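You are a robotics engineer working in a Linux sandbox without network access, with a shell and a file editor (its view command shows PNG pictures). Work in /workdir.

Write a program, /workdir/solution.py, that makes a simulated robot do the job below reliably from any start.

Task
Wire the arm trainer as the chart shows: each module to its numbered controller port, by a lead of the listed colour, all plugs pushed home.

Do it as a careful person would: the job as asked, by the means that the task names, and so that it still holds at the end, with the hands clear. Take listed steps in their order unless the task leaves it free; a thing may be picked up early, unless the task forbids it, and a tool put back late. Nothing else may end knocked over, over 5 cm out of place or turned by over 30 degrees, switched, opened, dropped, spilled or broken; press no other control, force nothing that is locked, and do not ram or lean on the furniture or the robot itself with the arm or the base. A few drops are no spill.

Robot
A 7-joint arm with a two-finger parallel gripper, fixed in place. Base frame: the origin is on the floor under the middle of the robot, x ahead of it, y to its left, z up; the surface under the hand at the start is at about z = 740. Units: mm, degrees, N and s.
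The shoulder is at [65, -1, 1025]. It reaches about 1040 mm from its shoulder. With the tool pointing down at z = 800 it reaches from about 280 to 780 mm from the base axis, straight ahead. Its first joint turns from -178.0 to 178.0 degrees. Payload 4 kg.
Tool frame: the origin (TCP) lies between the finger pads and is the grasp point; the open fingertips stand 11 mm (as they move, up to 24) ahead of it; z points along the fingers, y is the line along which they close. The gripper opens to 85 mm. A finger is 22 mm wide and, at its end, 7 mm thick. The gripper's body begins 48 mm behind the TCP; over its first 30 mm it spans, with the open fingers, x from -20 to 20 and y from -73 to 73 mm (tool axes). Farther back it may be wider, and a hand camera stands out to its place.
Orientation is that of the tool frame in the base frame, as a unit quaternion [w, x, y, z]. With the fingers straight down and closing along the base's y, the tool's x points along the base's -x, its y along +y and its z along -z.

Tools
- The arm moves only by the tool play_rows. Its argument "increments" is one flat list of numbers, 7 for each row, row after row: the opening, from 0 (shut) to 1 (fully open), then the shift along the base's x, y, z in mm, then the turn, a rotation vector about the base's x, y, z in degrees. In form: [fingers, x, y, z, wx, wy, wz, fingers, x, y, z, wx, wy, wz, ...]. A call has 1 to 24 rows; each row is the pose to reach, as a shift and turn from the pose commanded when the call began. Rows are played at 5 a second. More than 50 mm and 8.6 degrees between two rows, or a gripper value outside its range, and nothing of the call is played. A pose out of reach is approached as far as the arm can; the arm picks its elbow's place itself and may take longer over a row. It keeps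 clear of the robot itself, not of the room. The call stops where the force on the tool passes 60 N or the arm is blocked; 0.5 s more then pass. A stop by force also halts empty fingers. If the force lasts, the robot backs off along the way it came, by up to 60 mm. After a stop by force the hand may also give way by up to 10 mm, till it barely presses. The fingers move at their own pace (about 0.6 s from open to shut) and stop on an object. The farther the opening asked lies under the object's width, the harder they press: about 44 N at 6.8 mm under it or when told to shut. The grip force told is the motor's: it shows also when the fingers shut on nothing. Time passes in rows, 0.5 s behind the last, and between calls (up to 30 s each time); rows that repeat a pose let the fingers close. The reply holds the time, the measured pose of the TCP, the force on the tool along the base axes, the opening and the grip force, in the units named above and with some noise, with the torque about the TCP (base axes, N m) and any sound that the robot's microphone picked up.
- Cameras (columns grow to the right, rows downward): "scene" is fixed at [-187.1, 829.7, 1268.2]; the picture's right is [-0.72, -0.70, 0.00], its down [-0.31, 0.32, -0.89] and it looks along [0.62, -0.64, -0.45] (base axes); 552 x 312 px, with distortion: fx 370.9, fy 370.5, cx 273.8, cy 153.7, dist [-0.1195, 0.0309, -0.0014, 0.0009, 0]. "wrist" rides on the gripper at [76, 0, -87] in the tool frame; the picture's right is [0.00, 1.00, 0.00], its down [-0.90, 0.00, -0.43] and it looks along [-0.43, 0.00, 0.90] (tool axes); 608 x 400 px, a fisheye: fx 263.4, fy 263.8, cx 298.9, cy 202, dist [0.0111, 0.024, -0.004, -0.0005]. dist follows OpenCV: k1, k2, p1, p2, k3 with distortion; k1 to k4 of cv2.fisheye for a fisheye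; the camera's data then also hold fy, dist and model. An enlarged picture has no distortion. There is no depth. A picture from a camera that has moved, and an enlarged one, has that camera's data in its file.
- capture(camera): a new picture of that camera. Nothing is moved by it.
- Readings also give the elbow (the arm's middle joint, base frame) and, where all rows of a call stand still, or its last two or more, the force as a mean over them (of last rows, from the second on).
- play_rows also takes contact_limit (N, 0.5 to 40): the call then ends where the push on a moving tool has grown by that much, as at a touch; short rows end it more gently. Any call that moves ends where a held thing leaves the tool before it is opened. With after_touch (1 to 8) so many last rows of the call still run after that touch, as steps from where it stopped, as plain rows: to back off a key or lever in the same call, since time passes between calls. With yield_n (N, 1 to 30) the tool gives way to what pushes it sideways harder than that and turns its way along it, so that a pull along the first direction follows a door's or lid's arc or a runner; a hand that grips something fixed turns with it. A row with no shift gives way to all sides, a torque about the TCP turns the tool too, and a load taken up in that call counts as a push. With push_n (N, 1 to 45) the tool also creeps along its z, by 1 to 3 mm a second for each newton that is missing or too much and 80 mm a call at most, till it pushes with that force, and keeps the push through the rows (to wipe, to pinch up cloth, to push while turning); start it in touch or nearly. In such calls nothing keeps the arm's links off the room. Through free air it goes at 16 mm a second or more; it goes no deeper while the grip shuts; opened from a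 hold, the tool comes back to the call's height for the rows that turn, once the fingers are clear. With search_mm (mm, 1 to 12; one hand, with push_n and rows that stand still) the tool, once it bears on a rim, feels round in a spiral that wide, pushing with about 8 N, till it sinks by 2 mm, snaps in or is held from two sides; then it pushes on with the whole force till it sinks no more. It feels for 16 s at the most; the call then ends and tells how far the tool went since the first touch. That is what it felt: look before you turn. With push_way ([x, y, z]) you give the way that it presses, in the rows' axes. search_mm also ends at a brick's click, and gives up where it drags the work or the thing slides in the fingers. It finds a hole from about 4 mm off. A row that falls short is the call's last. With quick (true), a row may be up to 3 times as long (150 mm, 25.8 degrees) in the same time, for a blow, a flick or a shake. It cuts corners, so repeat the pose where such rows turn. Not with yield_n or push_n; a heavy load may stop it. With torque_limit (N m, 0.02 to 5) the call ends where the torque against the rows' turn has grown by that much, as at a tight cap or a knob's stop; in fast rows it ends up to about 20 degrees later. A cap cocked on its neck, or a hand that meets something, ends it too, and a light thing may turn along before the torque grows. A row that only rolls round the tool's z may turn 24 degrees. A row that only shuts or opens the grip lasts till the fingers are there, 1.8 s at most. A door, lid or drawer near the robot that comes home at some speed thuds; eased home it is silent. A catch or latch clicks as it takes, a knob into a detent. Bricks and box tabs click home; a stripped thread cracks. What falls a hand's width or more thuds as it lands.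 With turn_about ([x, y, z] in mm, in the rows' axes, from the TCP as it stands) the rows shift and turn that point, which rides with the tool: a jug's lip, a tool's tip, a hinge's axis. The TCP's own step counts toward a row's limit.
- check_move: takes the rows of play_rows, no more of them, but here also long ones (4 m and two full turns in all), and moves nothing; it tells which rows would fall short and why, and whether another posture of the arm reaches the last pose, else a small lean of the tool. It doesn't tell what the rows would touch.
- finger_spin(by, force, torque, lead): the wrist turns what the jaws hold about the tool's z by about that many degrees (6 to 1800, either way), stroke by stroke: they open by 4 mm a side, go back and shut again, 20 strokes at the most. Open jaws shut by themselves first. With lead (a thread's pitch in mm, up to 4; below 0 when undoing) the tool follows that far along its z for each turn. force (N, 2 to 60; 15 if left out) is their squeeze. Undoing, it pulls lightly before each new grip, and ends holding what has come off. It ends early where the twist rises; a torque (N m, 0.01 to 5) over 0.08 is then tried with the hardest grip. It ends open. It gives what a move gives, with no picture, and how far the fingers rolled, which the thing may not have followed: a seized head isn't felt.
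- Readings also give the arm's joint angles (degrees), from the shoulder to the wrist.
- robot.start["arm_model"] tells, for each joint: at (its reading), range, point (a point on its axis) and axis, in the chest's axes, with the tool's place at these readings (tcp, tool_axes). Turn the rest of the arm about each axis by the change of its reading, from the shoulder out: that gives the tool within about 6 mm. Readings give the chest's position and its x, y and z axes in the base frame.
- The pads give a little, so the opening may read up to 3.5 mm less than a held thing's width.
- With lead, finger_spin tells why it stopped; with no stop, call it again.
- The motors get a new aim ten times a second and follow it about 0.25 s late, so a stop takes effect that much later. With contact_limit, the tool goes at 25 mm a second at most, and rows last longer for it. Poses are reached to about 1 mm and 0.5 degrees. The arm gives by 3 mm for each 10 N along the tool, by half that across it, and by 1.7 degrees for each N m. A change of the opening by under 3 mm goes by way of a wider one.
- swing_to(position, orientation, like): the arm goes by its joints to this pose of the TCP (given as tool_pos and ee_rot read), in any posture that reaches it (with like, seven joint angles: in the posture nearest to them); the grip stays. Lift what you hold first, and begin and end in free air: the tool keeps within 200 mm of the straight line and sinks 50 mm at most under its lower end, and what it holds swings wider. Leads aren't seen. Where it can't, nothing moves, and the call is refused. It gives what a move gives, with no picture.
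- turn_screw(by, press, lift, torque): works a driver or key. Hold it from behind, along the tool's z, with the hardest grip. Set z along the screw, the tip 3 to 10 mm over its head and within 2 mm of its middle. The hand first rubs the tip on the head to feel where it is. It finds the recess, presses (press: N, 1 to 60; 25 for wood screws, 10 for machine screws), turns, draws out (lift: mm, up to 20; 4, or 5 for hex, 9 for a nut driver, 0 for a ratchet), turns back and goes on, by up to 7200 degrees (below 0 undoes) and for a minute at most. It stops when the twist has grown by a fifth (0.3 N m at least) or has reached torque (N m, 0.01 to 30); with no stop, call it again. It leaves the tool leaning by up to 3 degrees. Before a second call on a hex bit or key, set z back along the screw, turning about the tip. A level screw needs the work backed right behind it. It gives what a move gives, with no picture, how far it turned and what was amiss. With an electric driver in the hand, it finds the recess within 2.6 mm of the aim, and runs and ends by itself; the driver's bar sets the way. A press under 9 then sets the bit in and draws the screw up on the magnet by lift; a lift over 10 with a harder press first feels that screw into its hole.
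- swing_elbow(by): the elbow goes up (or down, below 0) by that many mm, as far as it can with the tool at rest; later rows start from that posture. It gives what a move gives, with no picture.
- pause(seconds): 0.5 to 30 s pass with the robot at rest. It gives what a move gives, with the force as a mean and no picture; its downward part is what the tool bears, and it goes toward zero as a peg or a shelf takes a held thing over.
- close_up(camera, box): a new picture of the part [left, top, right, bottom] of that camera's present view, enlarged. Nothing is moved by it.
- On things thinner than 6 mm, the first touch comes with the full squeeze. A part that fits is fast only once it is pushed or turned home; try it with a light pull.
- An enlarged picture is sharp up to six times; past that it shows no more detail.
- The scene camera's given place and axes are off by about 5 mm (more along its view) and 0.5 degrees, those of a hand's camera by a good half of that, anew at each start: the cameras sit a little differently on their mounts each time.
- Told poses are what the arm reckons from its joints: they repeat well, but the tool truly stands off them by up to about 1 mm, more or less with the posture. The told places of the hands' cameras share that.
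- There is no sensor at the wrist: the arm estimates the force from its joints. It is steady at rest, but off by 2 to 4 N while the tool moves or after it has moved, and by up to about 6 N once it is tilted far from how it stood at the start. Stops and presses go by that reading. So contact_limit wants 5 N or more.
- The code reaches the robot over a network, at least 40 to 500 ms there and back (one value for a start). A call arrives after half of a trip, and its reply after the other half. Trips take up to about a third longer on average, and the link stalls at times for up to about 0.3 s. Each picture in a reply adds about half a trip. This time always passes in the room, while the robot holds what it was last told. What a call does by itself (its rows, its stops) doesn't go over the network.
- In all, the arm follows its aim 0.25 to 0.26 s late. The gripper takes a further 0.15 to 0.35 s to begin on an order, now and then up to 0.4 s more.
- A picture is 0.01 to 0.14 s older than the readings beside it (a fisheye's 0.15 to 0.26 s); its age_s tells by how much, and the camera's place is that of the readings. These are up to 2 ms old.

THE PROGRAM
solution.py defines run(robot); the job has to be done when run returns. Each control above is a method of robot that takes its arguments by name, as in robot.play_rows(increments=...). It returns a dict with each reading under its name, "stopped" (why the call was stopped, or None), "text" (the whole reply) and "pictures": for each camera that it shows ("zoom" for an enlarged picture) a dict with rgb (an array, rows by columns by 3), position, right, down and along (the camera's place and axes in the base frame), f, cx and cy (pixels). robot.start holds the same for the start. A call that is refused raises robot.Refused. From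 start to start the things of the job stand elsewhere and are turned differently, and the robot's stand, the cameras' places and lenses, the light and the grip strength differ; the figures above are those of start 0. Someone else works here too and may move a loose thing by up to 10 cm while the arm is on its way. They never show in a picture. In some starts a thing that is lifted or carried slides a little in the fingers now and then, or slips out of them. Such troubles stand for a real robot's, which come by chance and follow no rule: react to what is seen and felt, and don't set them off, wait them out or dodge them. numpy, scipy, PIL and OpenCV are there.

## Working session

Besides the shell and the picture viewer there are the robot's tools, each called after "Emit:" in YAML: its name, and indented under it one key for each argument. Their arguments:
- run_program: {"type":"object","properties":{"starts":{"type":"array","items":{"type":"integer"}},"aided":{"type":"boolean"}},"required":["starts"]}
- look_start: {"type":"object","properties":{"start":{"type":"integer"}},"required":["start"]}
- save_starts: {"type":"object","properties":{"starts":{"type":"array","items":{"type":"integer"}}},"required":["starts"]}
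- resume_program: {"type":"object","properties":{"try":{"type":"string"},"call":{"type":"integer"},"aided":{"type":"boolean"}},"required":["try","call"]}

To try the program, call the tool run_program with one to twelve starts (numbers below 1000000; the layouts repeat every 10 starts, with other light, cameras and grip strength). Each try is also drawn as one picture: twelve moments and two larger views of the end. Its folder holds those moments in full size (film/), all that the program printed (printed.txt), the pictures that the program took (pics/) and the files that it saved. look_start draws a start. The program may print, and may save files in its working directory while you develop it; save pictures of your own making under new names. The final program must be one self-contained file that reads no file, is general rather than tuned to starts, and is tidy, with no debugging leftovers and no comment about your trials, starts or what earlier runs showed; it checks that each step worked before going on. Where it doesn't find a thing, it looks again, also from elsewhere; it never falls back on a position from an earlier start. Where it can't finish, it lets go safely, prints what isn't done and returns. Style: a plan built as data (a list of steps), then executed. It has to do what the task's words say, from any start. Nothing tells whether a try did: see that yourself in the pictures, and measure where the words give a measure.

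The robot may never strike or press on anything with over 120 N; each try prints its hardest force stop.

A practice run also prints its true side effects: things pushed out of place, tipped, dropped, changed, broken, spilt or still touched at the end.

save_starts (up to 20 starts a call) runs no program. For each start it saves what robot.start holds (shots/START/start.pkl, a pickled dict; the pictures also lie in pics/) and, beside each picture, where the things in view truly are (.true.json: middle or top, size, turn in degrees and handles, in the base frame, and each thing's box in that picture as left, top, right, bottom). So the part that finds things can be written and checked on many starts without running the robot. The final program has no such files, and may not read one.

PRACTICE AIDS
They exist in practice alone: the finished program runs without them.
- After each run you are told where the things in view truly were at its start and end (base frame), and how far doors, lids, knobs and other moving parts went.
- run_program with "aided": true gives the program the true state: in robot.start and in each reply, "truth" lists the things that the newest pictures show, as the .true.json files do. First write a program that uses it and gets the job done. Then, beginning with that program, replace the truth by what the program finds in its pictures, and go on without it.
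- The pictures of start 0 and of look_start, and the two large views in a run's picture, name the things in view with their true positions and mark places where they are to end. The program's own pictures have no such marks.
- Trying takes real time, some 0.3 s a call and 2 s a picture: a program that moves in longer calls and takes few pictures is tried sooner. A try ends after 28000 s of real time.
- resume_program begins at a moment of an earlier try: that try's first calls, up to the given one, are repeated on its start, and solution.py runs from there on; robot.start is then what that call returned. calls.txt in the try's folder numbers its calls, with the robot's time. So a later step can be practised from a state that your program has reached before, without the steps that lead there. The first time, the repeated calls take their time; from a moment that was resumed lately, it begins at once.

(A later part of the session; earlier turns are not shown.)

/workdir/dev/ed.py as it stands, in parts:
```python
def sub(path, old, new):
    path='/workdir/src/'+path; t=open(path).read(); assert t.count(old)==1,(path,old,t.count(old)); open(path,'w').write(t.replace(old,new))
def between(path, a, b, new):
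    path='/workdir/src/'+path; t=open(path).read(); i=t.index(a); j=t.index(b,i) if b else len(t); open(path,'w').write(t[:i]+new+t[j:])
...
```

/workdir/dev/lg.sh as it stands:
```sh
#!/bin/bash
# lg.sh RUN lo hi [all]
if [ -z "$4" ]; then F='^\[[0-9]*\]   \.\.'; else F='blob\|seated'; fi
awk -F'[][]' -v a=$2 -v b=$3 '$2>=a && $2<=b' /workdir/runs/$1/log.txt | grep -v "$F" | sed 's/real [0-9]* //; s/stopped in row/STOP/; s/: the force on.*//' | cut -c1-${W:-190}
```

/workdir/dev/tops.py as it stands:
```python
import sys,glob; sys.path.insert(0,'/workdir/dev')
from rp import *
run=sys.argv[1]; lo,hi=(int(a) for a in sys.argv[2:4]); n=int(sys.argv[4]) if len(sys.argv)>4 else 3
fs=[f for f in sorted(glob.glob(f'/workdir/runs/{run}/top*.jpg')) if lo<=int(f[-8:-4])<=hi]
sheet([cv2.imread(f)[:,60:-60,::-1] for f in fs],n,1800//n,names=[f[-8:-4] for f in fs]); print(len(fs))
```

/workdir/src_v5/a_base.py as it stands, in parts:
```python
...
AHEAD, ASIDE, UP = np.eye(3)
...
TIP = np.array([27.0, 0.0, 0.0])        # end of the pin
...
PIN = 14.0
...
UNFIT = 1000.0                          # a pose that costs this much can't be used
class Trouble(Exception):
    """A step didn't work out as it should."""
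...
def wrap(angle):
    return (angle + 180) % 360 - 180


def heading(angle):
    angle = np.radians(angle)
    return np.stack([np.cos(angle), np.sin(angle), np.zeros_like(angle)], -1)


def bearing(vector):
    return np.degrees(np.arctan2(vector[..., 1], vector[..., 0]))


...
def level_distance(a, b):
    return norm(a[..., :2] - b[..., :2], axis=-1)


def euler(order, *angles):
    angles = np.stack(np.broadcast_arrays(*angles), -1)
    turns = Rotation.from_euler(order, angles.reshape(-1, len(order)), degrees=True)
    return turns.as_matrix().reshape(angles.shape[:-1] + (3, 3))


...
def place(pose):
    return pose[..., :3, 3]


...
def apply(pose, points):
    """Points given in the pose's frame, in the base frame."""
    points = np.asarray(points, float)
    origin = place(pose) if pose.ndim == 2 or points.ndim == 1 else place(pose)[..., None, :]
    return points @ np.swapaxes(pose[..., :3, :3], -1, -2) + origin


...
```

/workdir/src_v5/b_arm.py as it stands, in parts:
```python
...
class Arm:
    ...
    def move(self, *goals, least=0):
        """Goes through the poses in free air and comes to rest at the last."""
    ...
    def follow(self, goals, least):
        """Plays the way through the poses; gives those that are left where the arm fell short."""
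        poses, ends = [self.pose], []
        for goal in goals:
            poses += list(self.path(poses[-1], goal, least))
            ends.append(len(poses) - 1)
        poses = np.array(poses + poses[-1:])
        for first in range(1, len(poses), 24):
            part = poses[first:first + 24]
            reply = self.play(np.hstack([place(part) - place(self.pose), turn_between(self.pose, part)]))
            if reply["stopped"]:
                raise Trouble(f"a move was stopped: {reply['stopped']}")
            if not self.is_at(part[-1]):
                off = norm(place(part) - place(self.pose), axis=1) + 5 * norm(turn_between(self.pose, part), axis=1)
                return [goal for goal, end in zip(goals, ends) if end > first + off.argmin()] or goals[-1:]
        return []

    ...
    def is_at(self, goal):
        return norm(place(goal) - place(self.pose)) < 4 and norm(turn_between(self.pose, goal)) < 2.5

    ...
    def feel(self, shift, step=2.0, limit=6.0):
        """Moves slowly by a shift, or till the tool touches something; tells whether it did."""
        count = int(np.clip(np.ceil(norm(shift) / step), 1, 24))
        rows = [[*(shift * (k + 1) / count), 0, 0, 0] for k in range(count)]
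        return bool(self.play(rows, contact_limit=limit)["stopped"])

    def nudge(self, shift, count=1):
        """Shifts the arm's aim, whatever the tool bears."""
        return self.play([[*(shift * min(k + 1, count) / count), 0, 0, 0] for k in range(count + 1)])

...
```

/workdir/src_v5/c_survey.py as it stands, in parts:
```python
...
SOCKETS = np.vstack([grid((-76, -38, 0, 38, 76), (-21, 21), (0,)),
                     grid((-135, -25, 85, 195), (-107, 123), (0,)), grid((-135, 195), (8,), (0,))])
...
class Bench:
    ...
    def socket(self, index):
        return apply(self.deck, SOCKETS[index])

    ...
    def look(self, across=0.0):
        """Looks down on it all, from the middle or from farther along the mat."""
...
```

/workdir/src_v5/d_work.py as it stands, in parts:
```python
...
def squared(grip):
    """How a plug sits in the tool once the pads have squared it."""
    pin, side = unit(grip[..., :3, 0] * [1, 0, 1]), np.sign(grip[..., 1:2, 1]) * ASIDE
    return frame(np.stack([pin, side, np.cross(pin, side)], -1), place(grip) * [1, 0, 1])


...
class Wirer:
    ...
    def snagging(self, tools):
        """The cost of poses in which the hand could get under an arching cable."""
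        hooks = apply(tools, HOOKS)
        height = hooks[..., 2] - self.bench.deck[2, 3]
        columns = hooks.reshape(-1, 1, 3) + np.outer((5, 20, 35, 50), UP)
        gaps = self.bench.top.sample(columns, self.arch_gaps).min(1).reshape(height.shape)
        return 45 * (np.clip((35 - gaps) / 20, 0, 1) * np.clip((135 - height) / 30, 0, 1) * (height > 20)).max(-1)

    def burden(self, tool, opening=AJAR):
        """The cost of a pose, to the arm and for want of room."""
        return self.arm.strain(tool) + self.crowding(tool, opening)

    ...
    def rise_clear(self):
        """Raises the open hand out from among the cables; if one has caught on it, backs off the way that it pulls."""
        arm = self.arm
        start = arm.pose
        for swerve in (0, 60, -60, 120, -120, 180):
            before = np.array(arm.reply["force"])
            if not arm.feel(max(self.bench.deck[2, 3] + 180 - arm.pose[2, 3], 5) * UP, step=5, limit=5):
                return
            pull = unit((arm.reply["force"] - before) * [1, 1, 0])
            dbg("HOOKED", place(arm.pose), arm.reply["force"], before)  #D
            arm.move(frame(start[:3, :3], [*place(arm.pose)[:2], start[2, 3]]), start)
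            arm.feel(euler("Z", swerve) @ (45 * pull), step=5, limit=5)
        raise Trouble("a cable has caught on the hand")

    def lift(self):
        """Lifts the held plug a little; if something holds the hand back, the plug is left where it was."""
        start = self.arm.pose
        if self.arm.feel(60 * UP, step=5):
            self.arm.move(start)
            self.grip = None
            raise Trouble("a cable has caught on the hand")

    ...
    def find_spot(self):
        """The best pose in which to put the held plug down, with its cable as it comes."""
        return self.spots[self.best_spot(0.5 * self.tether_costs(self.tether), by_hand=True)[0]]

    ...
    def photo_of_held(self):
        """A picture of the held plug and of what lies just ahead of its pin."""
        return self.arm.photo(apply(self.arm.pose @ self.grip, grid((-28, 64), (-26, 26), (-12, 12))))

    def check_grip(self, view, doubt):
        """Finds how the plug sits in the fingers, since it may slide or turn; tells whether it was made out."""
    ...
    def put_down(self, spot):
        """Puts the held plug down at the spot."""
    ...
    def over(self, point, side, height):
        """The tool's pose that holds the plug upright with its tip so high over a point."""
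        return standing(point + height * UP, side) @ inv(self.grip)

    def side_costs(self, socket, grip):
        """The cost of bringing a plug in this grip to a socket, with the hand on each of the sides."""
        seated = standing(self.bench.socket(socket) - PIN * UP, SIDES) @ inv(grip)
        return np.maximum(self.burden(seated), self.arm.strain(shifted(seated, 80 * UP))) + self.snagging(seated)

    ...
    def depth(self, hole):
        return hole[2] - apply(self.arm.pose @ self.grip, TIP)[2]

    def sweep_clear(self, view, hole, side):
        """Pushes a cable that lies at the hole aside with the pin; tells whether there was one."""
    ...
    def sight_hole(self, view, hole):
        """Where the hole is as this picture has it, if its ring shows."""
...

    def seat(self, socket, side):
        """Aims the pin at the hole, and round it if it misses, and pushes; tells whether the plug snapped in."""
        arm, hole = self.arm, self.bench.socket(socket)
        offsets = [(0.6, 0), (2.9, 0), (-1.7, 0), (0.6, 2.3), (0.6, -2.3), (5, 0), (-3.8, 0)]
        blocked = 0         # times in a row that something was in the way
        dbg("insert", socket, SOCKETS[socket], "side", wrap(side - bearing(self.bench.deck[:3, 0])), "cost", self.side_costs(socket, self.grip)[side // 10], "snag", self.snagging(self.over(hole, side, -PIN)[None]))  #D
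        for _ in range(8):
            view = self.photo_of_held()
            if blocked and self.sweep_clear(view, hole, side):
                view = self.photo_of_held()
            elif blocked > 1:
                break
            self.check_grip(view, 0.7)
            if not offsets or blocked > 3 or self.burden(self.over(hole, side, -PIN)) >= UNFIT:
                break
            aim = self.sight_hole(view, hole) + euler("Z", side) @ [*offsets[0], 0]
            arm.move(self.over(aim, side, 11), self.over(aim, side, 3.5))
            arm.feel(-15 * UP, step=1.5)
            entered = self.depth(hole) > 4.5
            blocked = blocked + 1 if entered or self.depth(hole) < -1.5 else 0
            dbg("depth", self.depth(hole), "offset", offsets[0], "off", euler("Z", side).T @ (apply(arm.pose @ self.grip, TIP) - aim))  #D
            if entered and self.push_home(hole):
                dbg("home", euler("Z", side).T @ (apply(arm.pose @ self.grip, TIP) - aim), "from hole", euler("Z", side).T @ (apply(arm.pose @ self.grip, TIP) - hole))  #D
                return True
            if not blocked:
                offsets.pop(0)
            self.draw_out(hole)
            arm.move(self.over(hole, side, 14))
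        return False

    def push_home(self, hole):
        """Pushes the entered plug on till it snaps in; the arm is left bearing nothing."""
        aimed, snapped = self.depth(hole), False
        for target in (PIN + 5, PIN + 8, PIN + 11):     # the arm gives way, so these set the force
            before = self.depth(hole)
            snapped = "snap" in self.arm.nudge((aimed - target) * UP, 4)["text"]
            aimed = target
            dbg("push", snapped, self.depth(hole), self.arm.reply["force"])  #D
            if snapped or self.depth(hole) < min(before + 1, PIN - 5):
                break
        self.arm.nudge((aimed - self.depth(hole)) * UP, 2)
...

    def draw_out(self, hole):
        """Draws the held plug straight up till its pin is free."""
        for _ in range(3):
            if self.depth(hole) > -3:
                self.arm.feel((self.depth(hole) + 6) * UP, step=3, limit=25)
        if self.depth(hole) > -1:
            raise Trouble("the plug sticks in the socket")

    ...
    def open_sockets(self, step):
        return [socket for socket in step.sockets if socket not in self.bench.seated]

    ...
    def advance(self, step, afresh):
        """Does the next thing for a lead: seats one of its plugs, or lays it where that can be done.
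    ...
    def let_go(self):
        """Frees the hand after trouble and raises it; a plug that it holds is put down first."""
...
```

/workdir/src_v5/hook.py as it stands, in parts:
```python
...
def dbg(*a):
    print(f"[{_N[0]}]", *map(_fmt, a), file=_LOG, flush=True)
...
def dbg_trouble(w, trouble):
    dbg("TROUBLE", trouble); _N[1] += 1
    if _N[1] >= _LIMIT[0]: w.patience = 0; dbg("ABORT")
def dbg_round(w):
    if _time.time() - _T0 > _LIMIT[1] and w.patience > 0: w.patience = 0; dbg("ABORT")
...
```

```bash
cd /workdir && cat > dev/miss.py <<'E'
import re,sys,glob,numpy as np
for f in sorted(glob.glob(f'/workdir/runs/{sys.argv[1]}/log.txt')):
    seq=[]; ring=''
    for l in open(f):
        if '] insert ' in l:
            if len(seq)>1 and 'home' not in seq[-1]: print(f[18:-8],' '.join(seq),'FAIL')
            seq=['I'+l.split()[2]]
        if 'NO RING' in l: ring='n'
        if '] ring' in l: ring=''
        m=re.search(r'depth (\S+) offset \((.*), (.*)\) off \[(.*), (.*), ',l)
        if m:
            d,ox,oy,x,y=map(float,m.groups()); seq.append(f'{ring}({ox+x:.1f},{oy+y:.1f}|{x:+.1f},{y:+.1f})d{d:.1f}')
        m=re.search(r'home \[(.*?), (.*?), ',l)
        if m:
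            seq.append(f'home({ox+float(m[1]):.1f},{oy+float(m[2]):.1f})')
            if len(seq)>3: print(f[18:-8],' '.join(seq))
E
python dev/miss.py '018*'
```

```text
start40 I0 (0.7,-0.3|+0.1,-0.3)d7.6 (0.7,0.3|+0.1,+0.3)d8.4 home(0.3,0.3)
start40 I7 n(-0.1,0.0|-0.7,+0.0)d1.4 n(2.4,0.7|-0.5,+0.7)d0.3 n(-0.5,0.3|+1.2,+0.3)d2.5 n(-0.3,-0.1|-0.9,-2.4)d4.7 home(-0.4,0.0)
start41 I14 n(-0.1,-0.2|-0.7,-0.2)d2.5 n(2.1,0.1|-0.8,+0.1)d1.1 n(-1.4,-0.1|+0.3,-0.1)d2.2 n(0.7,2.6|+0.1,+0.3)d1.0 n(-0.0,-0.8|-0.6,+1.5)d5.4 home(0.2,-1.1)
start41 I18 n(0.8,1.1|+0.2,+1.1)d1.2 n(3.0,-0.8|+0.1,-0.8)d1.2 n(-0.3,-0.0|+1.4,-0.0)d3.0 n(1.5,1.5|+0.9,-0.8)d1.0 n(-0.1,-0.6|-0.7,+1.7)d7.3 home(-0.3,-0.4)
start41 I3 n(0.5,-0.3|-0.1,-0.3)d4.5 n(1.5,0.1|-1.4,+0.1)d1.9 n(-0.6,-0.3|+1.1,-0.3)d2.3 n(1.1,2.7|+0.6,+0.4)d0.8 n(0.3,-0.3|-0.3,+2.0)d8.2 home(0.3,-0.6)
start41 I11 (0.0,-0.2|-0.6,-0.2)d7.6 n(0.1,-0.3|-0.5,-0.3)d8.6 home(-0.3,-0.4)
start41 I19 (0.5,0.4|-0.1,+0.4)d2.0 (1.4,-0.1|-1.5,-0.1)d2.2 (-1.6,-0.0|+0.1,-0.0)d1.5 (0.4,1.6|-0.2,-0.7)d2.1 (0.2,-1.5|-0.4,+0.8)d1.6 (4.8,0.8|-0.2,+0.8)d1.1 (-3.4,0.3|+0.3,+0.3)d1.3 FAIL
start42 I0 (0.1,-0.3|-0.5,-0.3)d7.9 (0.2,0.0|-0.4,+0.0)d8.4 home(0.0,0.1)
start42 I11 n(1.3,-0.6|+0.7,-0.6)d2.1 n(1.9,0.2|-1.0,+0.2)d8.1 n(3.3,-0.0|+0.4,-0.0)d1.1 n(-1.6,-0.3|+0.1,-0.3)d0.8 n(1.8,1.9|+1.2,-0.4)d8.2 home(1.5,1.7)
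start42 I11 n(0.7,-0.1|+0.1,-0.1)d0.5 n(3.2,0.1|+0.3,+0.1)d0.2 n(-1.4,-0.7|+0.3,-0.7)d0.9 n(0.7,2.2|+0.1,-0.1)d0.4 n(-1.1,-2.3|-1.7,-0.1)d8.5 home(-1.0,-2.0)
start43 I8 (-0.1,0.3|-0.7,+0.3)d2.8 (4.0,0.5|+1.1,+0.5)d0.8 (-1.0,-0.6|+0.7,-0.6)d1.5 (0.6,-0.1|-0.0,-2.4)d8.7 home(0.2,-0.2)
start44 I4 (1.6,-0.8|+1.0,-0.8)d1.1 (2.3,-0.7|-0.6,-0.7)d0.8 (-1.5,0.1|+0.2,+0.1)d8.7 home(-1.2,-0.1)
start44 I11 (0.3,0.1|-0.3,+0.1)d8.0 (1.1,0.2|+0.5,+0.2)d6.7 FAIL
start45 I12 (2.0,-0.5|+1.4,-0.5)d0.9 (3.3,-0.3|+0.4,-0.3)d1.0 (-0.6,-0.0|+1.1,-0.0)d5.9 home(-0.8,0.1)
start45 I8 (0.2,-0.2|-0.4,-0.2)d2.2 (2.6,0.3|-0.3,+0.3)d0.8 (0.0,-0.4|+1.7,-0.4)d6.4 home(-0.3,-0.5)
start45 I7 n(-0.3,-0.5|-0.9,-0.5)d7.4 n(-0.0,-0.7|-0.6,-0.7)d8.2 n(0.6,0.4|+0.0,+0.4)d1.6 n(3.4,-0.4|+0.5,-0.4)d0.8 n(0.0,-0.7|+1.7,-0.7)d9.0 n(-1.4,0.5|+0.2,+0.5)d1.0 n(0.2,2.8|-0.4,+0.5)d1.0 n(1.0,-1.7|+0.4,+0.6)d8.0 FAIL
start45 I7 n(-0.1,0.5|-0.7,+0.5)d1.0 n(3.1,0.8|+0.2,+0.8)d0.5 n(-1.8,-1.3|-0.1,-1.3)d2.9 n(0.2,3.2|-0.4,+0.9)d1.3 n(-0.2,-2.5|-0.8,-0.2)d1.1 n(3.5,0.3|-1.4,+0.3)d0.5 n(-3.1,-0.8|+0.7,-0.8)d2.9 FAIL
start46 I1 (-0.2,0.5|-0.8,+0.5)d2.7 (2.5,0.1|-0.4,+0.1)d1.4 (-1.0,0.1|+0.7,+0.1)d8.9 home(-1.1,0.4)
start46 I18 (-0.6,0.4|-1.2,+0.4)d2.6 (2.2,0.1|-0.7,+0.1)d1.6 (-1.0,0.5|+0.7,+0.5)d8.4 home(-0.9,0.3)
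start46 I5 (-1.3,-0.0|-1.9,-0.0)d2.7 (3.0,-0.2|+0.1,-0.2)d1.1 (-1.2,-0.0|+0.5,-0.0)d8.9 home(-1.5,0.0)
start46 I8 n(0.2,0.3|-0.4,+0.3)d1.0 n(2.9,-0.3|+0.0,-0.3)d1.1 n(-1.7,0.5|+0.0,+0.5)d1.3 n(-0.1,2.1|-0.7,-0.2)d1.3 n(-0.5,-1.9|-1.1,+0.4)d8.7 home(-0.6,-2.3)
start47 I18 (0.6,0.2|-0.0,+0.2)d5.3 (0.4,0.0|-0.2,-0.0)d8.6 FAIL
start47 I7 n(-1.7,-0.8|-2.3,-0.8)d-1.9 n(0.0,-0.9|-0.6,-0.9)d-3.2 FAIL
start48 I0 (0.0,-0.4|-0.6,-0.4)d8.0 (-0.2,-0.3|-0.8,-0.3)d8.2 (0.3,-0.6|-0.3,-0.6)d7.9 (0.4,-0.1|-0.2,-0.1)d7.8 FAIL
start48 I18 (0.6,0.4|-0.0,+0.4)d1.5 (1.1,0.2|-1.8,+0.2)d8.3 home(1.1,0.4)
start48 I7 n(0.1,1.4|-0.5,+1.4)d0.9 (2.3,1.6|-0.6,+1.6)d0.5 (-1.7,0.8|+0.0,+0.8)d1.6 (-0.8,0.1|-1.4,-2.1)d3.5 (0.4,-1.8|-0.2,+0.5)d1.0 (4.4,1.1|-0.6,+1.1)d-0.0 (-3.1,0.6|+0.7,+0.6)d0.8 FAIL
start48 I6 n(-0.0,0.3|-0.6,+0.3)d1.2 n(0.9,0.2|-2.0,+0.2)d8.6 home(0.9,0.4)
start49 I11 (0.9,0.4|+0.3,+0.4)d8.2 (0.7,0.1|+0.1,+0.1)d8.1 home(0.5,-0.2)
start49 I7 n(-1.1,0.9|-1.7,+0.9)d2.6 n(2.6,0.5|-0.3,+0.5)d0.5 n(-1.5,0.2|+0.2,+0.2)d6.8 home(-1.5,-0.0)
```

```bash
cd /workdir && cat > dev/e20.py <<'E'
from ed import *
sub(B, '''            if not self.is_at(part[-1]):
                off =''', '''            if not self.is_at(part[-1]):
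                if norm(reply["force"]) > 14:
                    raise Trouble("something is in the hand's way")
                off =''')
sub(B, '''    def nudge(self, shift, count=1):''', '''    def rise(self, height):
        """Goes slowly up; tells whether something held the hand back, which it must do twice at the same place."""
        start, last = self.pose[2, 3], -np.inf
        while self.feel((start + height - self.pose[2, 3]) * UP, step=5, limit=5):
            if self.pose[2, 3] - last < 6:
                return True
            last = self.pose[2, 3]
            self.nudge(min(15, last - start) * -UP)
        return False

    def nudge(self, shift, count=1):''')
sub(D, '''if not arm.feel(max(self.bench.deck[2, 3] + 180 - arm.pose[2, 3], 5) * UP, step=5, limit=5):''',
 '''if not arm.rise(max(self.bench.deck[2, 3] + 180 - arm.pose[2, 3], 5)):''')
sub(D, '''        if self.arm.feel(60 * UP, step=5):
''', '''        if self.arm.rise(60):
''')
between(D, '    def seat(self', '    def draw_out', '''    def seat(self, socket, side):
        """Aims the pin at the hole, and round it if it misses, and pushes; tells whether the plug went home."""
        arm, hole = self.arm, self.bench.socket(socket)
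        offsets = [0 * AHEAD, *(2.1 * heading(np.array([180, -120, 60, 120, -60, 0])))]
        blocked = 0         # times in a row that something was in the way
        dbg("insert", socket, SOCKETS[socket], "side", wrap(side - bearing(self.bench.deck[:3, 0])), "cost", self.side_costs(socket, self.grip)[side // 10], "snag", self.snagging(self.over(hole, side, -PIN)[None]))  #D
        for _ in range(9):
            view = self.photo_of_held()
            if blocked and self.sweep_clear(view, hole, side):
                view = self.photo_of_held()
            elif blocked > 1:
                break
            self.check_grip(view, 0.7)
            if not offsets or blocked > 3 or self.burden(self.over(hole, side, -PIN)) >= UNFIT:
                break
            aim = self.sight_hole(view, hole) + euler("Z", side) @ (offsets[0] + 0.5 * AHEAD)
            arm.move(self.over(aim, side, 11), self.over(aim, side, 3.5))
            arm.feel(-15 * UP, step=1.5)
            if 1.7 < self.depth(hole) < 4.5:        # on the hole's rim, from which the pin may slide in
                dbg("rim", self.depth(hole))  #D
                arm.feel(-9 * UP, step=1.5, limit=11)
            entered = self.depth(hole) > 4.5
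            blocked = blocked + 1 if entered or self.depth(hole) < -1.5 else 0
            dbg("depth", self.depth(hole), "offset", tuple((offsets[0] + 0.5 * AHEAD)[:2].round(1).tolist()), "off", euler("Z", side).T @ (apply(arm.pose @ self.grip, TIP) - aim))  #D
            if entered and self.push_home(hole):
                dbg("home", euler("Z", side).T @ (apply(arm.pose @ self.grip, TIP) - aim), "from hole", euler("Z", side).T @ (apply(arm.pose @ self.grip, TIP) - hole))  #D
                return True
            if not blocked:
                offsets.pop(0)
            self.draw_out(hole)
            arm.move(self.over(hole, side, 14))
        return False

    def push_home(self, hole):
        """Pushes the entered plug in as far as it goes; tells whether it snapped in and is at its full depth."""
        aimed, snapped = self.depth(hole), False
        for target in (PIN + 9, PIN + 15):          # the arm gives way, so these set the force
            snapped |= "snap" in self.arm.nudge((aimed - target) * UP, 4)["text"]
            aimed = target
            dbg("push", snapped, self.depth(hole), self.arm.reply["force"])  #D
            if self.depth(hole) < PIN - 6:
                break
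        self.arm.nudge((aimed - self.depth(hole)) * UP, 2)
        dbg("relaxed", self.depth(hole))  #D
        if not snapped:
            return False
        self.depths.append(self.depth(hole))
        return self.depths[-1] > PIN - 0.6 - 0.4 * len(self.depths)

''')
E
grep -n "def heading" -A4 src/a_base.py; grep -n "def look" -A45 src/c_survey.py
```

```text
73:def heading(angle):
74-    angle = np.radians(angle)
75-    return np.stack([np.cos(angle), np.sin(angle), np.zeros_like(angle)], -1)
76-
77-
278:    def look(self, across=0.0):
279-        """Looks down on it all, from the middle or from farther along the mat."""
280-        side = bearing(self.home[:3, 1])
281-        axes = attitude(side, 16)
282-        eye = apply(self.home, [across, -70, 420 - DECK])
283-        self.arm.move(frame(axes, eye - axes @ place(self.arm.camera_in_tool)))
284-        self.arm.unwind()
285-        self.top = self.top_view()
286-        if self.gains is None:
287-            self.gains = white_balance(self.top.sample(apply(self.deck, raster(PLATE, 1))))
288-        self.masks = colour_masks(self.top.rgb, self.gains)
289-        self.follow_trainer()
290-        for socket in list(self.seated):
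291-            if not self.still_seated(socket):
292-                dbg("UNSEATED", socket)  #D
293-                del self.seated[socket]
294-        self.map_relief()
295-        self.find_plugs()
296-        dbg_top(self)  #D
297-
298-    def still_seated(self, socket):
299-        """Whether a plug's colour shows over its socket, and the socket's ring doesn't."""
300-        plug = self.seated[socket]
301-        mask = self.masks[plug.colour]
302-        body = self.top.cover(np.zeros_like(mask), self.deck @ plug.pose, BODY - 1, 1) > 0
303-        dbg2("seated", socket, mask[body].mean())  #D
304-        return mask[body].mean() > 0.1 and not find_rings(
305-            self.top, self.deck @ frame(origin=SOCKETS[socket]), (-13, 13, -13, 13), 0.75)
306-
307-    def top_view(self):
308-        """Three enlarged pictures, put together as one that looks straight down."""
309-        views = [self.arm.photo(apply(self.home, corners((left, left + 400, -200, 215), -DECK)))
310-                 for left in (-560, 160, -200)]
311-        pose = frame(self.home[:3, :3] @ euler("X", 180), place(views[0].pose))
312-        (x, y, height), step = apply(inv(self.home), place(pose)) + DECK * UP, 0.7
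313-        top = View(np.zeros((int(560 / step), int(1240 / step), 3), np.uint8), pose, [height / step] * 2,
314-                   ((620 + x) / step, (290 - y) / step))
315-        quad = apply(self.home, corners(PLATE))
316-        for view in views:
317-            warp = cv2.getPerspectiveTransform(*[v.project(quad).astype(np.float32) for v in (view, top)])
318-            cv2.warpPerspective(view.rgb, warp, top.rgb.shape[1::-1], top.rgb, borderMode=cv2.BORDER_TRANSPARENT)
319-        return top
320-
321-    def follow_trainer(self):
322-        """Finds the deck anew by the marks that are printed on it."""
323-        points = apply(self.deck, raster((-340, 340, -270, 270), 0.6))
```

```bash
cd /workdir/dev && python - <<'E'
t=open('e20.py').read()
t=t.replace('''        if not snapped:
            return False
        self.depths.append(self.depth(hole))
        return self.depths[-1] > PIN - 0.6 - 0.4 * len(self.depths)
''','''        self.snaps[socket] += snapped           # a depth that repeats is put down to the reckoning
        return snapped and self.depth(hole) > PIN - 0.5 - 0.5 * self.snaps[socket]
''').replace('def push_home(self, hole):','def push_home(self, socket):').replace('self.push_home(hole)','self.push_home(socket)').replace('''        aimed, snapped = self.depth(hole), False
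''','''        hole = self.bench.socket(socket)
        aimed, snapped = self.depth(hole), False
''')
t+='''
sub(D, """        self.tools = {}   """, """        self.source = None                  # where the held plug lay, if its lead has been left as it was since
        self.snaps = Counter()              # how often a plug has snapped into each socket
        self.tools = {}   """)
sub(D, """        self.lift()
        self.tried.pop()
""", """        self.lift()
        self.tried.pop()
        self.source = pose
""")
sub(D, """        arm, ahead = self.arm, spot[:3, 0]
""", """        arm, ahead, self.source = self.arm, spot[:3, 0], None
""")
sub(D, """        self.colour, self.grip = colour, squared(inv(arm.pose) @ pose)
""", """        self.colour, self.grip, self.source = colour, squared(inv(arm.pose) @ pose), None
""")
sub(D, """                self.put_down(self.find_spot())
            except""", """                self.put_down(self.find_spot() if self.source is None else self.source)
            except""")
between(D, "        self.used, stalled = [], 0", "# ------------------------------------------------------------", """        self.used, stalled, deck = [], 0, self.bench.deck
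        for _ in range(12):
            left = self.open_sockets(step)
            dbg_round(self)  #D
            if not left or self.patience <= 0:
                return
            self.patience -= 1
            caught = stalled and level_distance(place(self.bench.deck), place(deck)) > 12      # it dragged the trainer
            deck = self.bench.deck
            try:
                self.advance(step, afresh=caught or stalled % 5 == 4)
                self.bench.look()
            except Trouble as trouble:
                dbg_trouble(self, trouble)  #D
                with suppress(Trouble):
                    self.let_go()
                with suppress(Trouble):
                    self.bench.look((0, 0, -130, 130)[stalled % 4])
            stalled = stalled + 1 if self.open_sockets(step) == left else 0


""")
'''
open('e20.py','w').write(t)
E
python e20.py && cd .. && sed -n 321,350p src/c_survey.py && python build.py && grep -n "def connect" -A26 src/d_work.py
```

```text
    def follow_trainer(self):
        """Finds the deck anew by the marks that are printed on it."""
        points = apply(self.deck, raster((-340, 340, -270, 270), 0.6))
        features, traits = cv2.SIFT_create(3000).detectAndCompute(self.top.sample(points).min(2), None)
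        found = apply(self.deck, [(0.6 * f.pt[0] - 340, 270 - 0.6 * f.pt[1], 0) for f in features])
        if self.marks is None:
            local = apply(inv(self.deck), found)
            left, right, near, far = MODULE_LABEL
            offset = local[:, None] - SOCKETS[MODULES]
            flat = ((abs(local[:, 0]) < CONTROLLER[1] - 5) & (abs(local[:, 1]) < CONTROLLER[3] - 3)
                    | ((offset[..., 0] > left) & (offset[..., 0] < right)
                       & (offset[..., 1] > near) & (offset[..., 1] < far)).any(1))
            self.marks = local[flat, :2], traits[flat]
        pairs = [(a.queryIdx, a.trainIdx) for a, b in cv2.BFMatcher().knnMatch(self.marks[1], traits, k=2)
                 if a.distance < 0.85 * b.distance]
        if len(pairs) < 12:
            raise Trouble("the trainer isn't made out")
        before, now = self.marks[0][[a for a, _ in pairs]], found[[b for _, b in pairs], :2]
        motion, agree = cv2.estimateAffinePartial2D(before, now, ransacReprojThreshold=1.2)
        if motion is None or agree.sum() < 12:
            raise Trouble("the trainer isn't made out")
        before, now = before[agree[:, 0] > 0].mean(0), now[agree[:, 0] > 0].mean(0)
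        axes = euler("Z", bearing(motion[:, 0]))
        self.deck = frame(axes, [*(now - axes[:2, :2] @ before), self.deck[2, 3]])
        dbg("deck", apply(inv(self.home), place(self.deck)), round(float(bearing(self.deck[:3, 0]) - bearing(self.home[:3, 0])), 2), "marks", int(agree.sum()))  #D

    def map_relief(self):
        """Maps what a plug can lie on (ground) and what the hand has to keep off (solid)."""
        self.ground = Relief(place(self.home))
        self.ground.add(self.home, MAT, -DECK)
1768 lines
632:    def connect(self, step):
633-        """Works at a step till both of its plugs are seen to sit, or it has gone wrong too often."""
634-        self.used, stalled, deck = [], 0, self.bench.deck
635-        for _ in range(12):
636-            left = self.open_sockets(step)
637-            dbg_round(self)  #D
638-            if not left or self.patience <= 0:
639-                return
640-            self.patience -= 1
641-            caught = stalled and level_distance(place(self.bench.deck), place(deck)) > 12      # it dragged the trainer
642-            deck = self.bench.deck
643-            try:
644-                self.advance(step, afresh=caught or stalled % 5 == 4)
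645-                self.bench.look()
646-            except Trouble as trouble:
647-                dbg_trouble(self, trouble)  #D
648-                with suppress(Trouble):
649-                    self.let_go()
650-                with suppress(Trouble):
651-                    self.bench.look((0, 0, -130, 130)[stalled % 4])
652-            stalled = stalled + 1 if self.open_sockets(step) == left else 0
653-
654-
655-# ---------------------------------------------------------------------------- the plan
656-
657-Step = namedtuple("Step", "title colour sockets ends")
658-Lead = namedtuple("Lead", "awkwardness colour ends points")
```

```bash
cd /workdir && python dev/summ.py 018_start42 | grep -n "landed" | cut -c1-700; W=170 dev/lg.sh 018_start42 405 470 | head -50
```

```text
7:  331@767s row3 : P333(275,125,h180)g24 lay(-268,140,h58) put(-393,-59,h-152) SWING348 P354(-285,113,h101)g10 lay(42,1,h-32) I11/-177nxn. SWEEP381nxnxn.! P411(24,-11,h-70)g41 **414 the fingers landed on something** P422(25,-12,h-70)g76 **426 the fingers landed on something** P434(25,-11,h-70)g76 **437 the fingers landed on something** P445(24,-11,h-70)g61 SHORT446 **449 the fingers landed on something** UNPLUG455 <460 pop> lay(-368,113,h162) I11/-8nxnxnxnxn.! P506(-362,139,h180)g5 I5/-18.!
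[409] deck [-0.86, -0.36, 0.0] 0.27 marks 487
[411] fit near [0.11, -0.62, 0.0] [0.0, 0.0, 0.45] 0.92 far [0.03, -0.59, -0.42] [-8.89, 0.94, 0.51] 1.13
[411] pick orange [24.13, -11.4, 6.0] head -69.92 grasp 41 127.75 3.24 70.23 pitch 0.98
[414] TROUBLE the fingers landed on something
[420] deck [-0.7, -0.27, 0.0] 0.27 marks 477
[422] fit near [1.06, 0.22, 0.0] [0.0, 0.0, -0.26] 1.01 far [1.13, -0.29, 0.36] [-9.11, -0.3, 0.57] 1.14
[422] pick orange [24.72, -12.26, 6.36] head -70.13 grasp 76 89.00 0.00 0.00 pitch -0.25
[426] TROUBLE the fingers landed on something
[432] deck [-0.8, -0.4, 0.0] 0.27 marks 462
[434] fit near [0.64, -0.1, 0.0] [0.0, 0.0, 0.96] 0.95 far [0.3, 0.05, 0.74] [-7.41, -0.11, 0.07] 1.11
[434] pick orange [24.77, -11.41, 6.74] head -69.90 grasp 76 112.40 0.00 1.40 pitch -0.11
[437] TROUBLE the fingers landed on something
[443] deck [-1.0, -0.44, 0.0] 0.25 marks 444
[445] fit near [-0.12, -1.03, 0.0] [0.0, 0.0, 1.66] 0.92 far [-0.17, -0.86, -0.28] [-9.59, -0.01, 2.12] 1.14
[445] pick orange [24.13, -11.22, 6.0] head -69.96 grasp 61 167.51 0.00 67.50 pitch 0.16
[446] SHORT 0 [595.11, 208.65, 823.32] from [595.7, 208.2, 827.6] [58.7, 66.5, 53.0, 63.9, -14.4, 73.4, -99.2]
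[449] TROUBLE the fingers landed on something
[455] deck [-0.63, -0.5, 0.0] 0.28 marks 444
[455] UNPLUG 11
[462] fit near [0.09, -0.82, -0.02] [0.32, -0.55, -1.38] 0.99 far [0.13, -0.85, -0.2] [0.62, -0.75, -1.33] 1.00
[462] held tip [13.29, 1.48, 46.7] angle 42.81 0.99
[462] option [0.0, 21.0, 0.0] spot [-163.29, -57.41, -16.0] 134.55 side -27.52 drag 8.17 seating 3.14 14.13
[462] option [-135.0, 123.0, 0.0] spot [-368.13, 112.98, -24.0] 12.03 side -7.52 drag 0.00 seating 14.78 0.10
[462] lay at [-368.13, 112.98, -24.0] head 162.48
[464] lay turn 21.88 high 904.50
[470] insert 11 [-135.0, 123.0, 0.0] side -7.52 cost 14.67 snag [0.0]
```

```bash
cd /workdir && W=170 dev/lg.sh 018_start42 409 450 all | grep -v "fit near" | head -60; python dev/tops.py 018_start42 405 412 1; ls runs/018_start42/pics | sed -n 1,3p; ls runs/018_start42/pics | grep -E "^(41[0-4]|42[0-3])"
```

```text
[409] deck [-0.86, -0.36, 0.0] 0.27 marks 487
[410]   .. play_rows 24 t 948.20 p [604.2, 217.3, 884.6] F [1.7, -0.2, 0.5] o 24.80 q [48, 61, 61, 57, -40, 89, -113]
[411] pick orange [24.13, -11.4, 6.0] head -69.92 grasp 41 127.75 3.24 70.23 pitch 0.98
[412]   .. play_rows 3 t 950.30 p [598.9, 202.1, 824.8] F [1.9, -0.5, 4.4] o 24.40 q [49, 64, 61, 65, -43, 81, -109]
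[413]   .. play_rows 5 t 951.60 p [598.9, 202.2, 824.8] F [3.7, -0.3, 1.3] o 24.40 q [49, 64, 61, 66, -43, 80, -109] STOP 3
[414]   .. play_rows 2 t 952.70 p [597.9, 202.2, 825.4] F [3.6, 0.3, -1.0] o 24.40 q [49, 64, 61, 66, -43, 80, -109]
[414] TROUBLE the fingers landed on something
[415]   .. play_rows 2 t 953.80 p [598.0, 202.2, 825.9] F [3.2, -0.5, -0.6] o 24.40 q [49, 64, 61, 66, -43, 80, -109]
[416]   .. play_rows 24 t 959.90 p [597.4, 202.9, 961.1] F [0.7, 0.8, -1.6] o 24.80 q [47, 56, 64, 54, -38, 96, -112]
[417]   .. play_rows 22 t 965.00 p [506.7, 136.8, 1066.1] F [0.6, -0.3, -0.1] o 24.80 q [35, 13, 31, 92, -19, 66, 48]
[420] deck [-0.7, -0.27, 0.0] 0.27 marks 477
[421]   .. play_rows 24 t 975.40 p [604.1, 216.8, 885.4] F [0.5, -0.2, 0.6] o 24.80 q [48, 62, 63, 57, -40, 90, -114]
[422] pick orange [24.72, -12.26, 6.36] head -70.13 grasp 76 89.00 0.00 0.00 pitch -0.25
[423]   .. play_rows 24 t 981.80 p [596.9, 199.4, 882.1] F [1.0, 0.9, -0.4] o 24.80 q [30, 44, 19, 73, -14, 65, 57]
[424]   .. play_rows 3 t 983.10 p [598.5, 198.8, 824.6] F [1.9, -0.9, 5.5] o 24.40 q [30, 49, 19, 76, -16, 58, 58]
[425]   .. play_rows 5 t 984.30 p [598.8, 198.8, 824.6] F [1.7, -0.6, 1.7] o 24.40 q [30, 49, 18, 76, -16, 59, 58] STOP 3
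[426]   .. play_rows 2 t 985.50 p [597.2, 199.1, 824.9] F [3.0, 0.0, -1.0] o 24.40 q [30, 48, 18, 76, -16, 58, 58]
[426] TROUBLE the fingers landed on something
[427]   .. play_rows 2 t 986.60 p [597.4, 199.1, 825.2] F [2.5, -0.8, -1.2] o 24.40 q [30, 48, 18, 76, -16, 58, 58]
[428]   .. play_rows 24 t 992.60 p [596.7, 199.6, 961.2] F [-0.1, -0.4, -0.6] o 24.80 q [30, 40, 19, 65, -12, 77, 55]
[429]   .. play_rows 5 t 994.40 p [505.6, 136.4, 1066.4] F [-0.5, -1.3, -0.3] o 24.80 q [29, 12, 24, 92, -17, 65, 46]
[432] deck [-0.8, -0.4, 0.0] 0.27 marks 462
[433]   .. play_rows 7 t 1001.20 p [597.8, 200.9, 885.5] F [0.1, -0.5, 0.5] o 24.80 q [30, 44, 18, 72, -14, 66, 57]
[434] pick orange [24.77, -11.41, 6.74] head -69.90 grasp 76 112.40 0.00 1.40 pitch -0.11
[435]   .. play_rows 3 t 1003.30 p [598.8, 199.9, 824.6] F [1.2, -1.0, 6.1] o 24.80 q [30, 48, 18, 76, -16, 58, 58]
[436]   .. play_rows 5 t 1004.60 p [599.3, 199.7, 824.5] F [2.7, 0.2, 2.2] o 24.40 q [30, 48, 18, 76, -16, 58, 58] STOP 3
[437]   .. play_rows 2 t 1005.70 p [597.7, 200.5, 825.1] F [3.0, -0.9, -0.7] o 24.40 q [30, 48, 18, 76, -16, 58, 58]
[437] TROUBLE the fingers landed on something
[438]   .. play_rows 2 t 1006.80 p [597.9, 200.7, 825.5] F [2.4, -2.0, -0.7] o 24.40 q [30, 48, 18, 76, -16, 58, 58]
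[439]   .. play_rows 24 t 1012.90 p [597.1, 200.6, 960.9] F [0.6, -1.3, -1.3] o 24.80 q [30, 40, 19, 66, -12, 76, 55]
[440]   .. play_rows 6 t 1014.80 p [411.1, 225.7, 1067.4] F [1.0, -1.2, -0.7] o 24.80 q [48, 4, 20, 101, -8, 61, 23]
[443] deck [-1.0, -0.44, 0.0] 0.25 marks 444
[444]   .. play_rows 24 t 1024.20 p [604.6, 215.9, 885.0] F [0.7, -0.3, 1.0] o 24.80 q [45, 59, 51, 56, -32, 87, -119]
[445] pick orange [24.13, -11.22, 6.0] head -69.96 grasp 61 167.51 0.00 67.50 pitch 0.16
[446]   .. play_rows 10 t 1028.20 p [595.7, 208.2, 827.6] F [0.3, -1.3, 9.8] o 37.20 q [59, 66, 53, 64, -14, 73, -99]
[446] SHORT 0 [595.11, 208.65, 823.32] from [595.7, 208.2, 827.6] [58.7, 66.5, 53.0, 63.9, -14.4, 73.4, -99.2]
[447]   .. play_rows 2 t 1029.30 p [595.7, 207.7, 825.7] F [0.5, -2.2, 12.2] o 37.20 q [59, 67, 53, 63, -14, 74, -99]
[448]   .. play_rows 5 t 1030.50 p [595.8, 207.0, 824.2] F [2.6, -2.5, 2.1] o 36.80 q [59, 67, 53, 64, -14, 74, -99] STOP 3
[449]   .. play_rows 2 t 1031.70 p [595.4, 207.8, 824.8] F [3.5, -2.9, -0.4] o 36.40 q [59, 67, 53, 64, -14, 74, -100]
[449] TROUBLE the fingers landed on something
[450]   .. play_rows 2 t 1033.20 p [594.6, 208.3, 825.5] F [0.3, -2.5, -0.5] o 24.80 q [59, 67, 53, 64, -14, 74, -100]
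1
000_scene.json
000_scene.png
000_wrist.json
422_zoom.json
422_zoom.png
```

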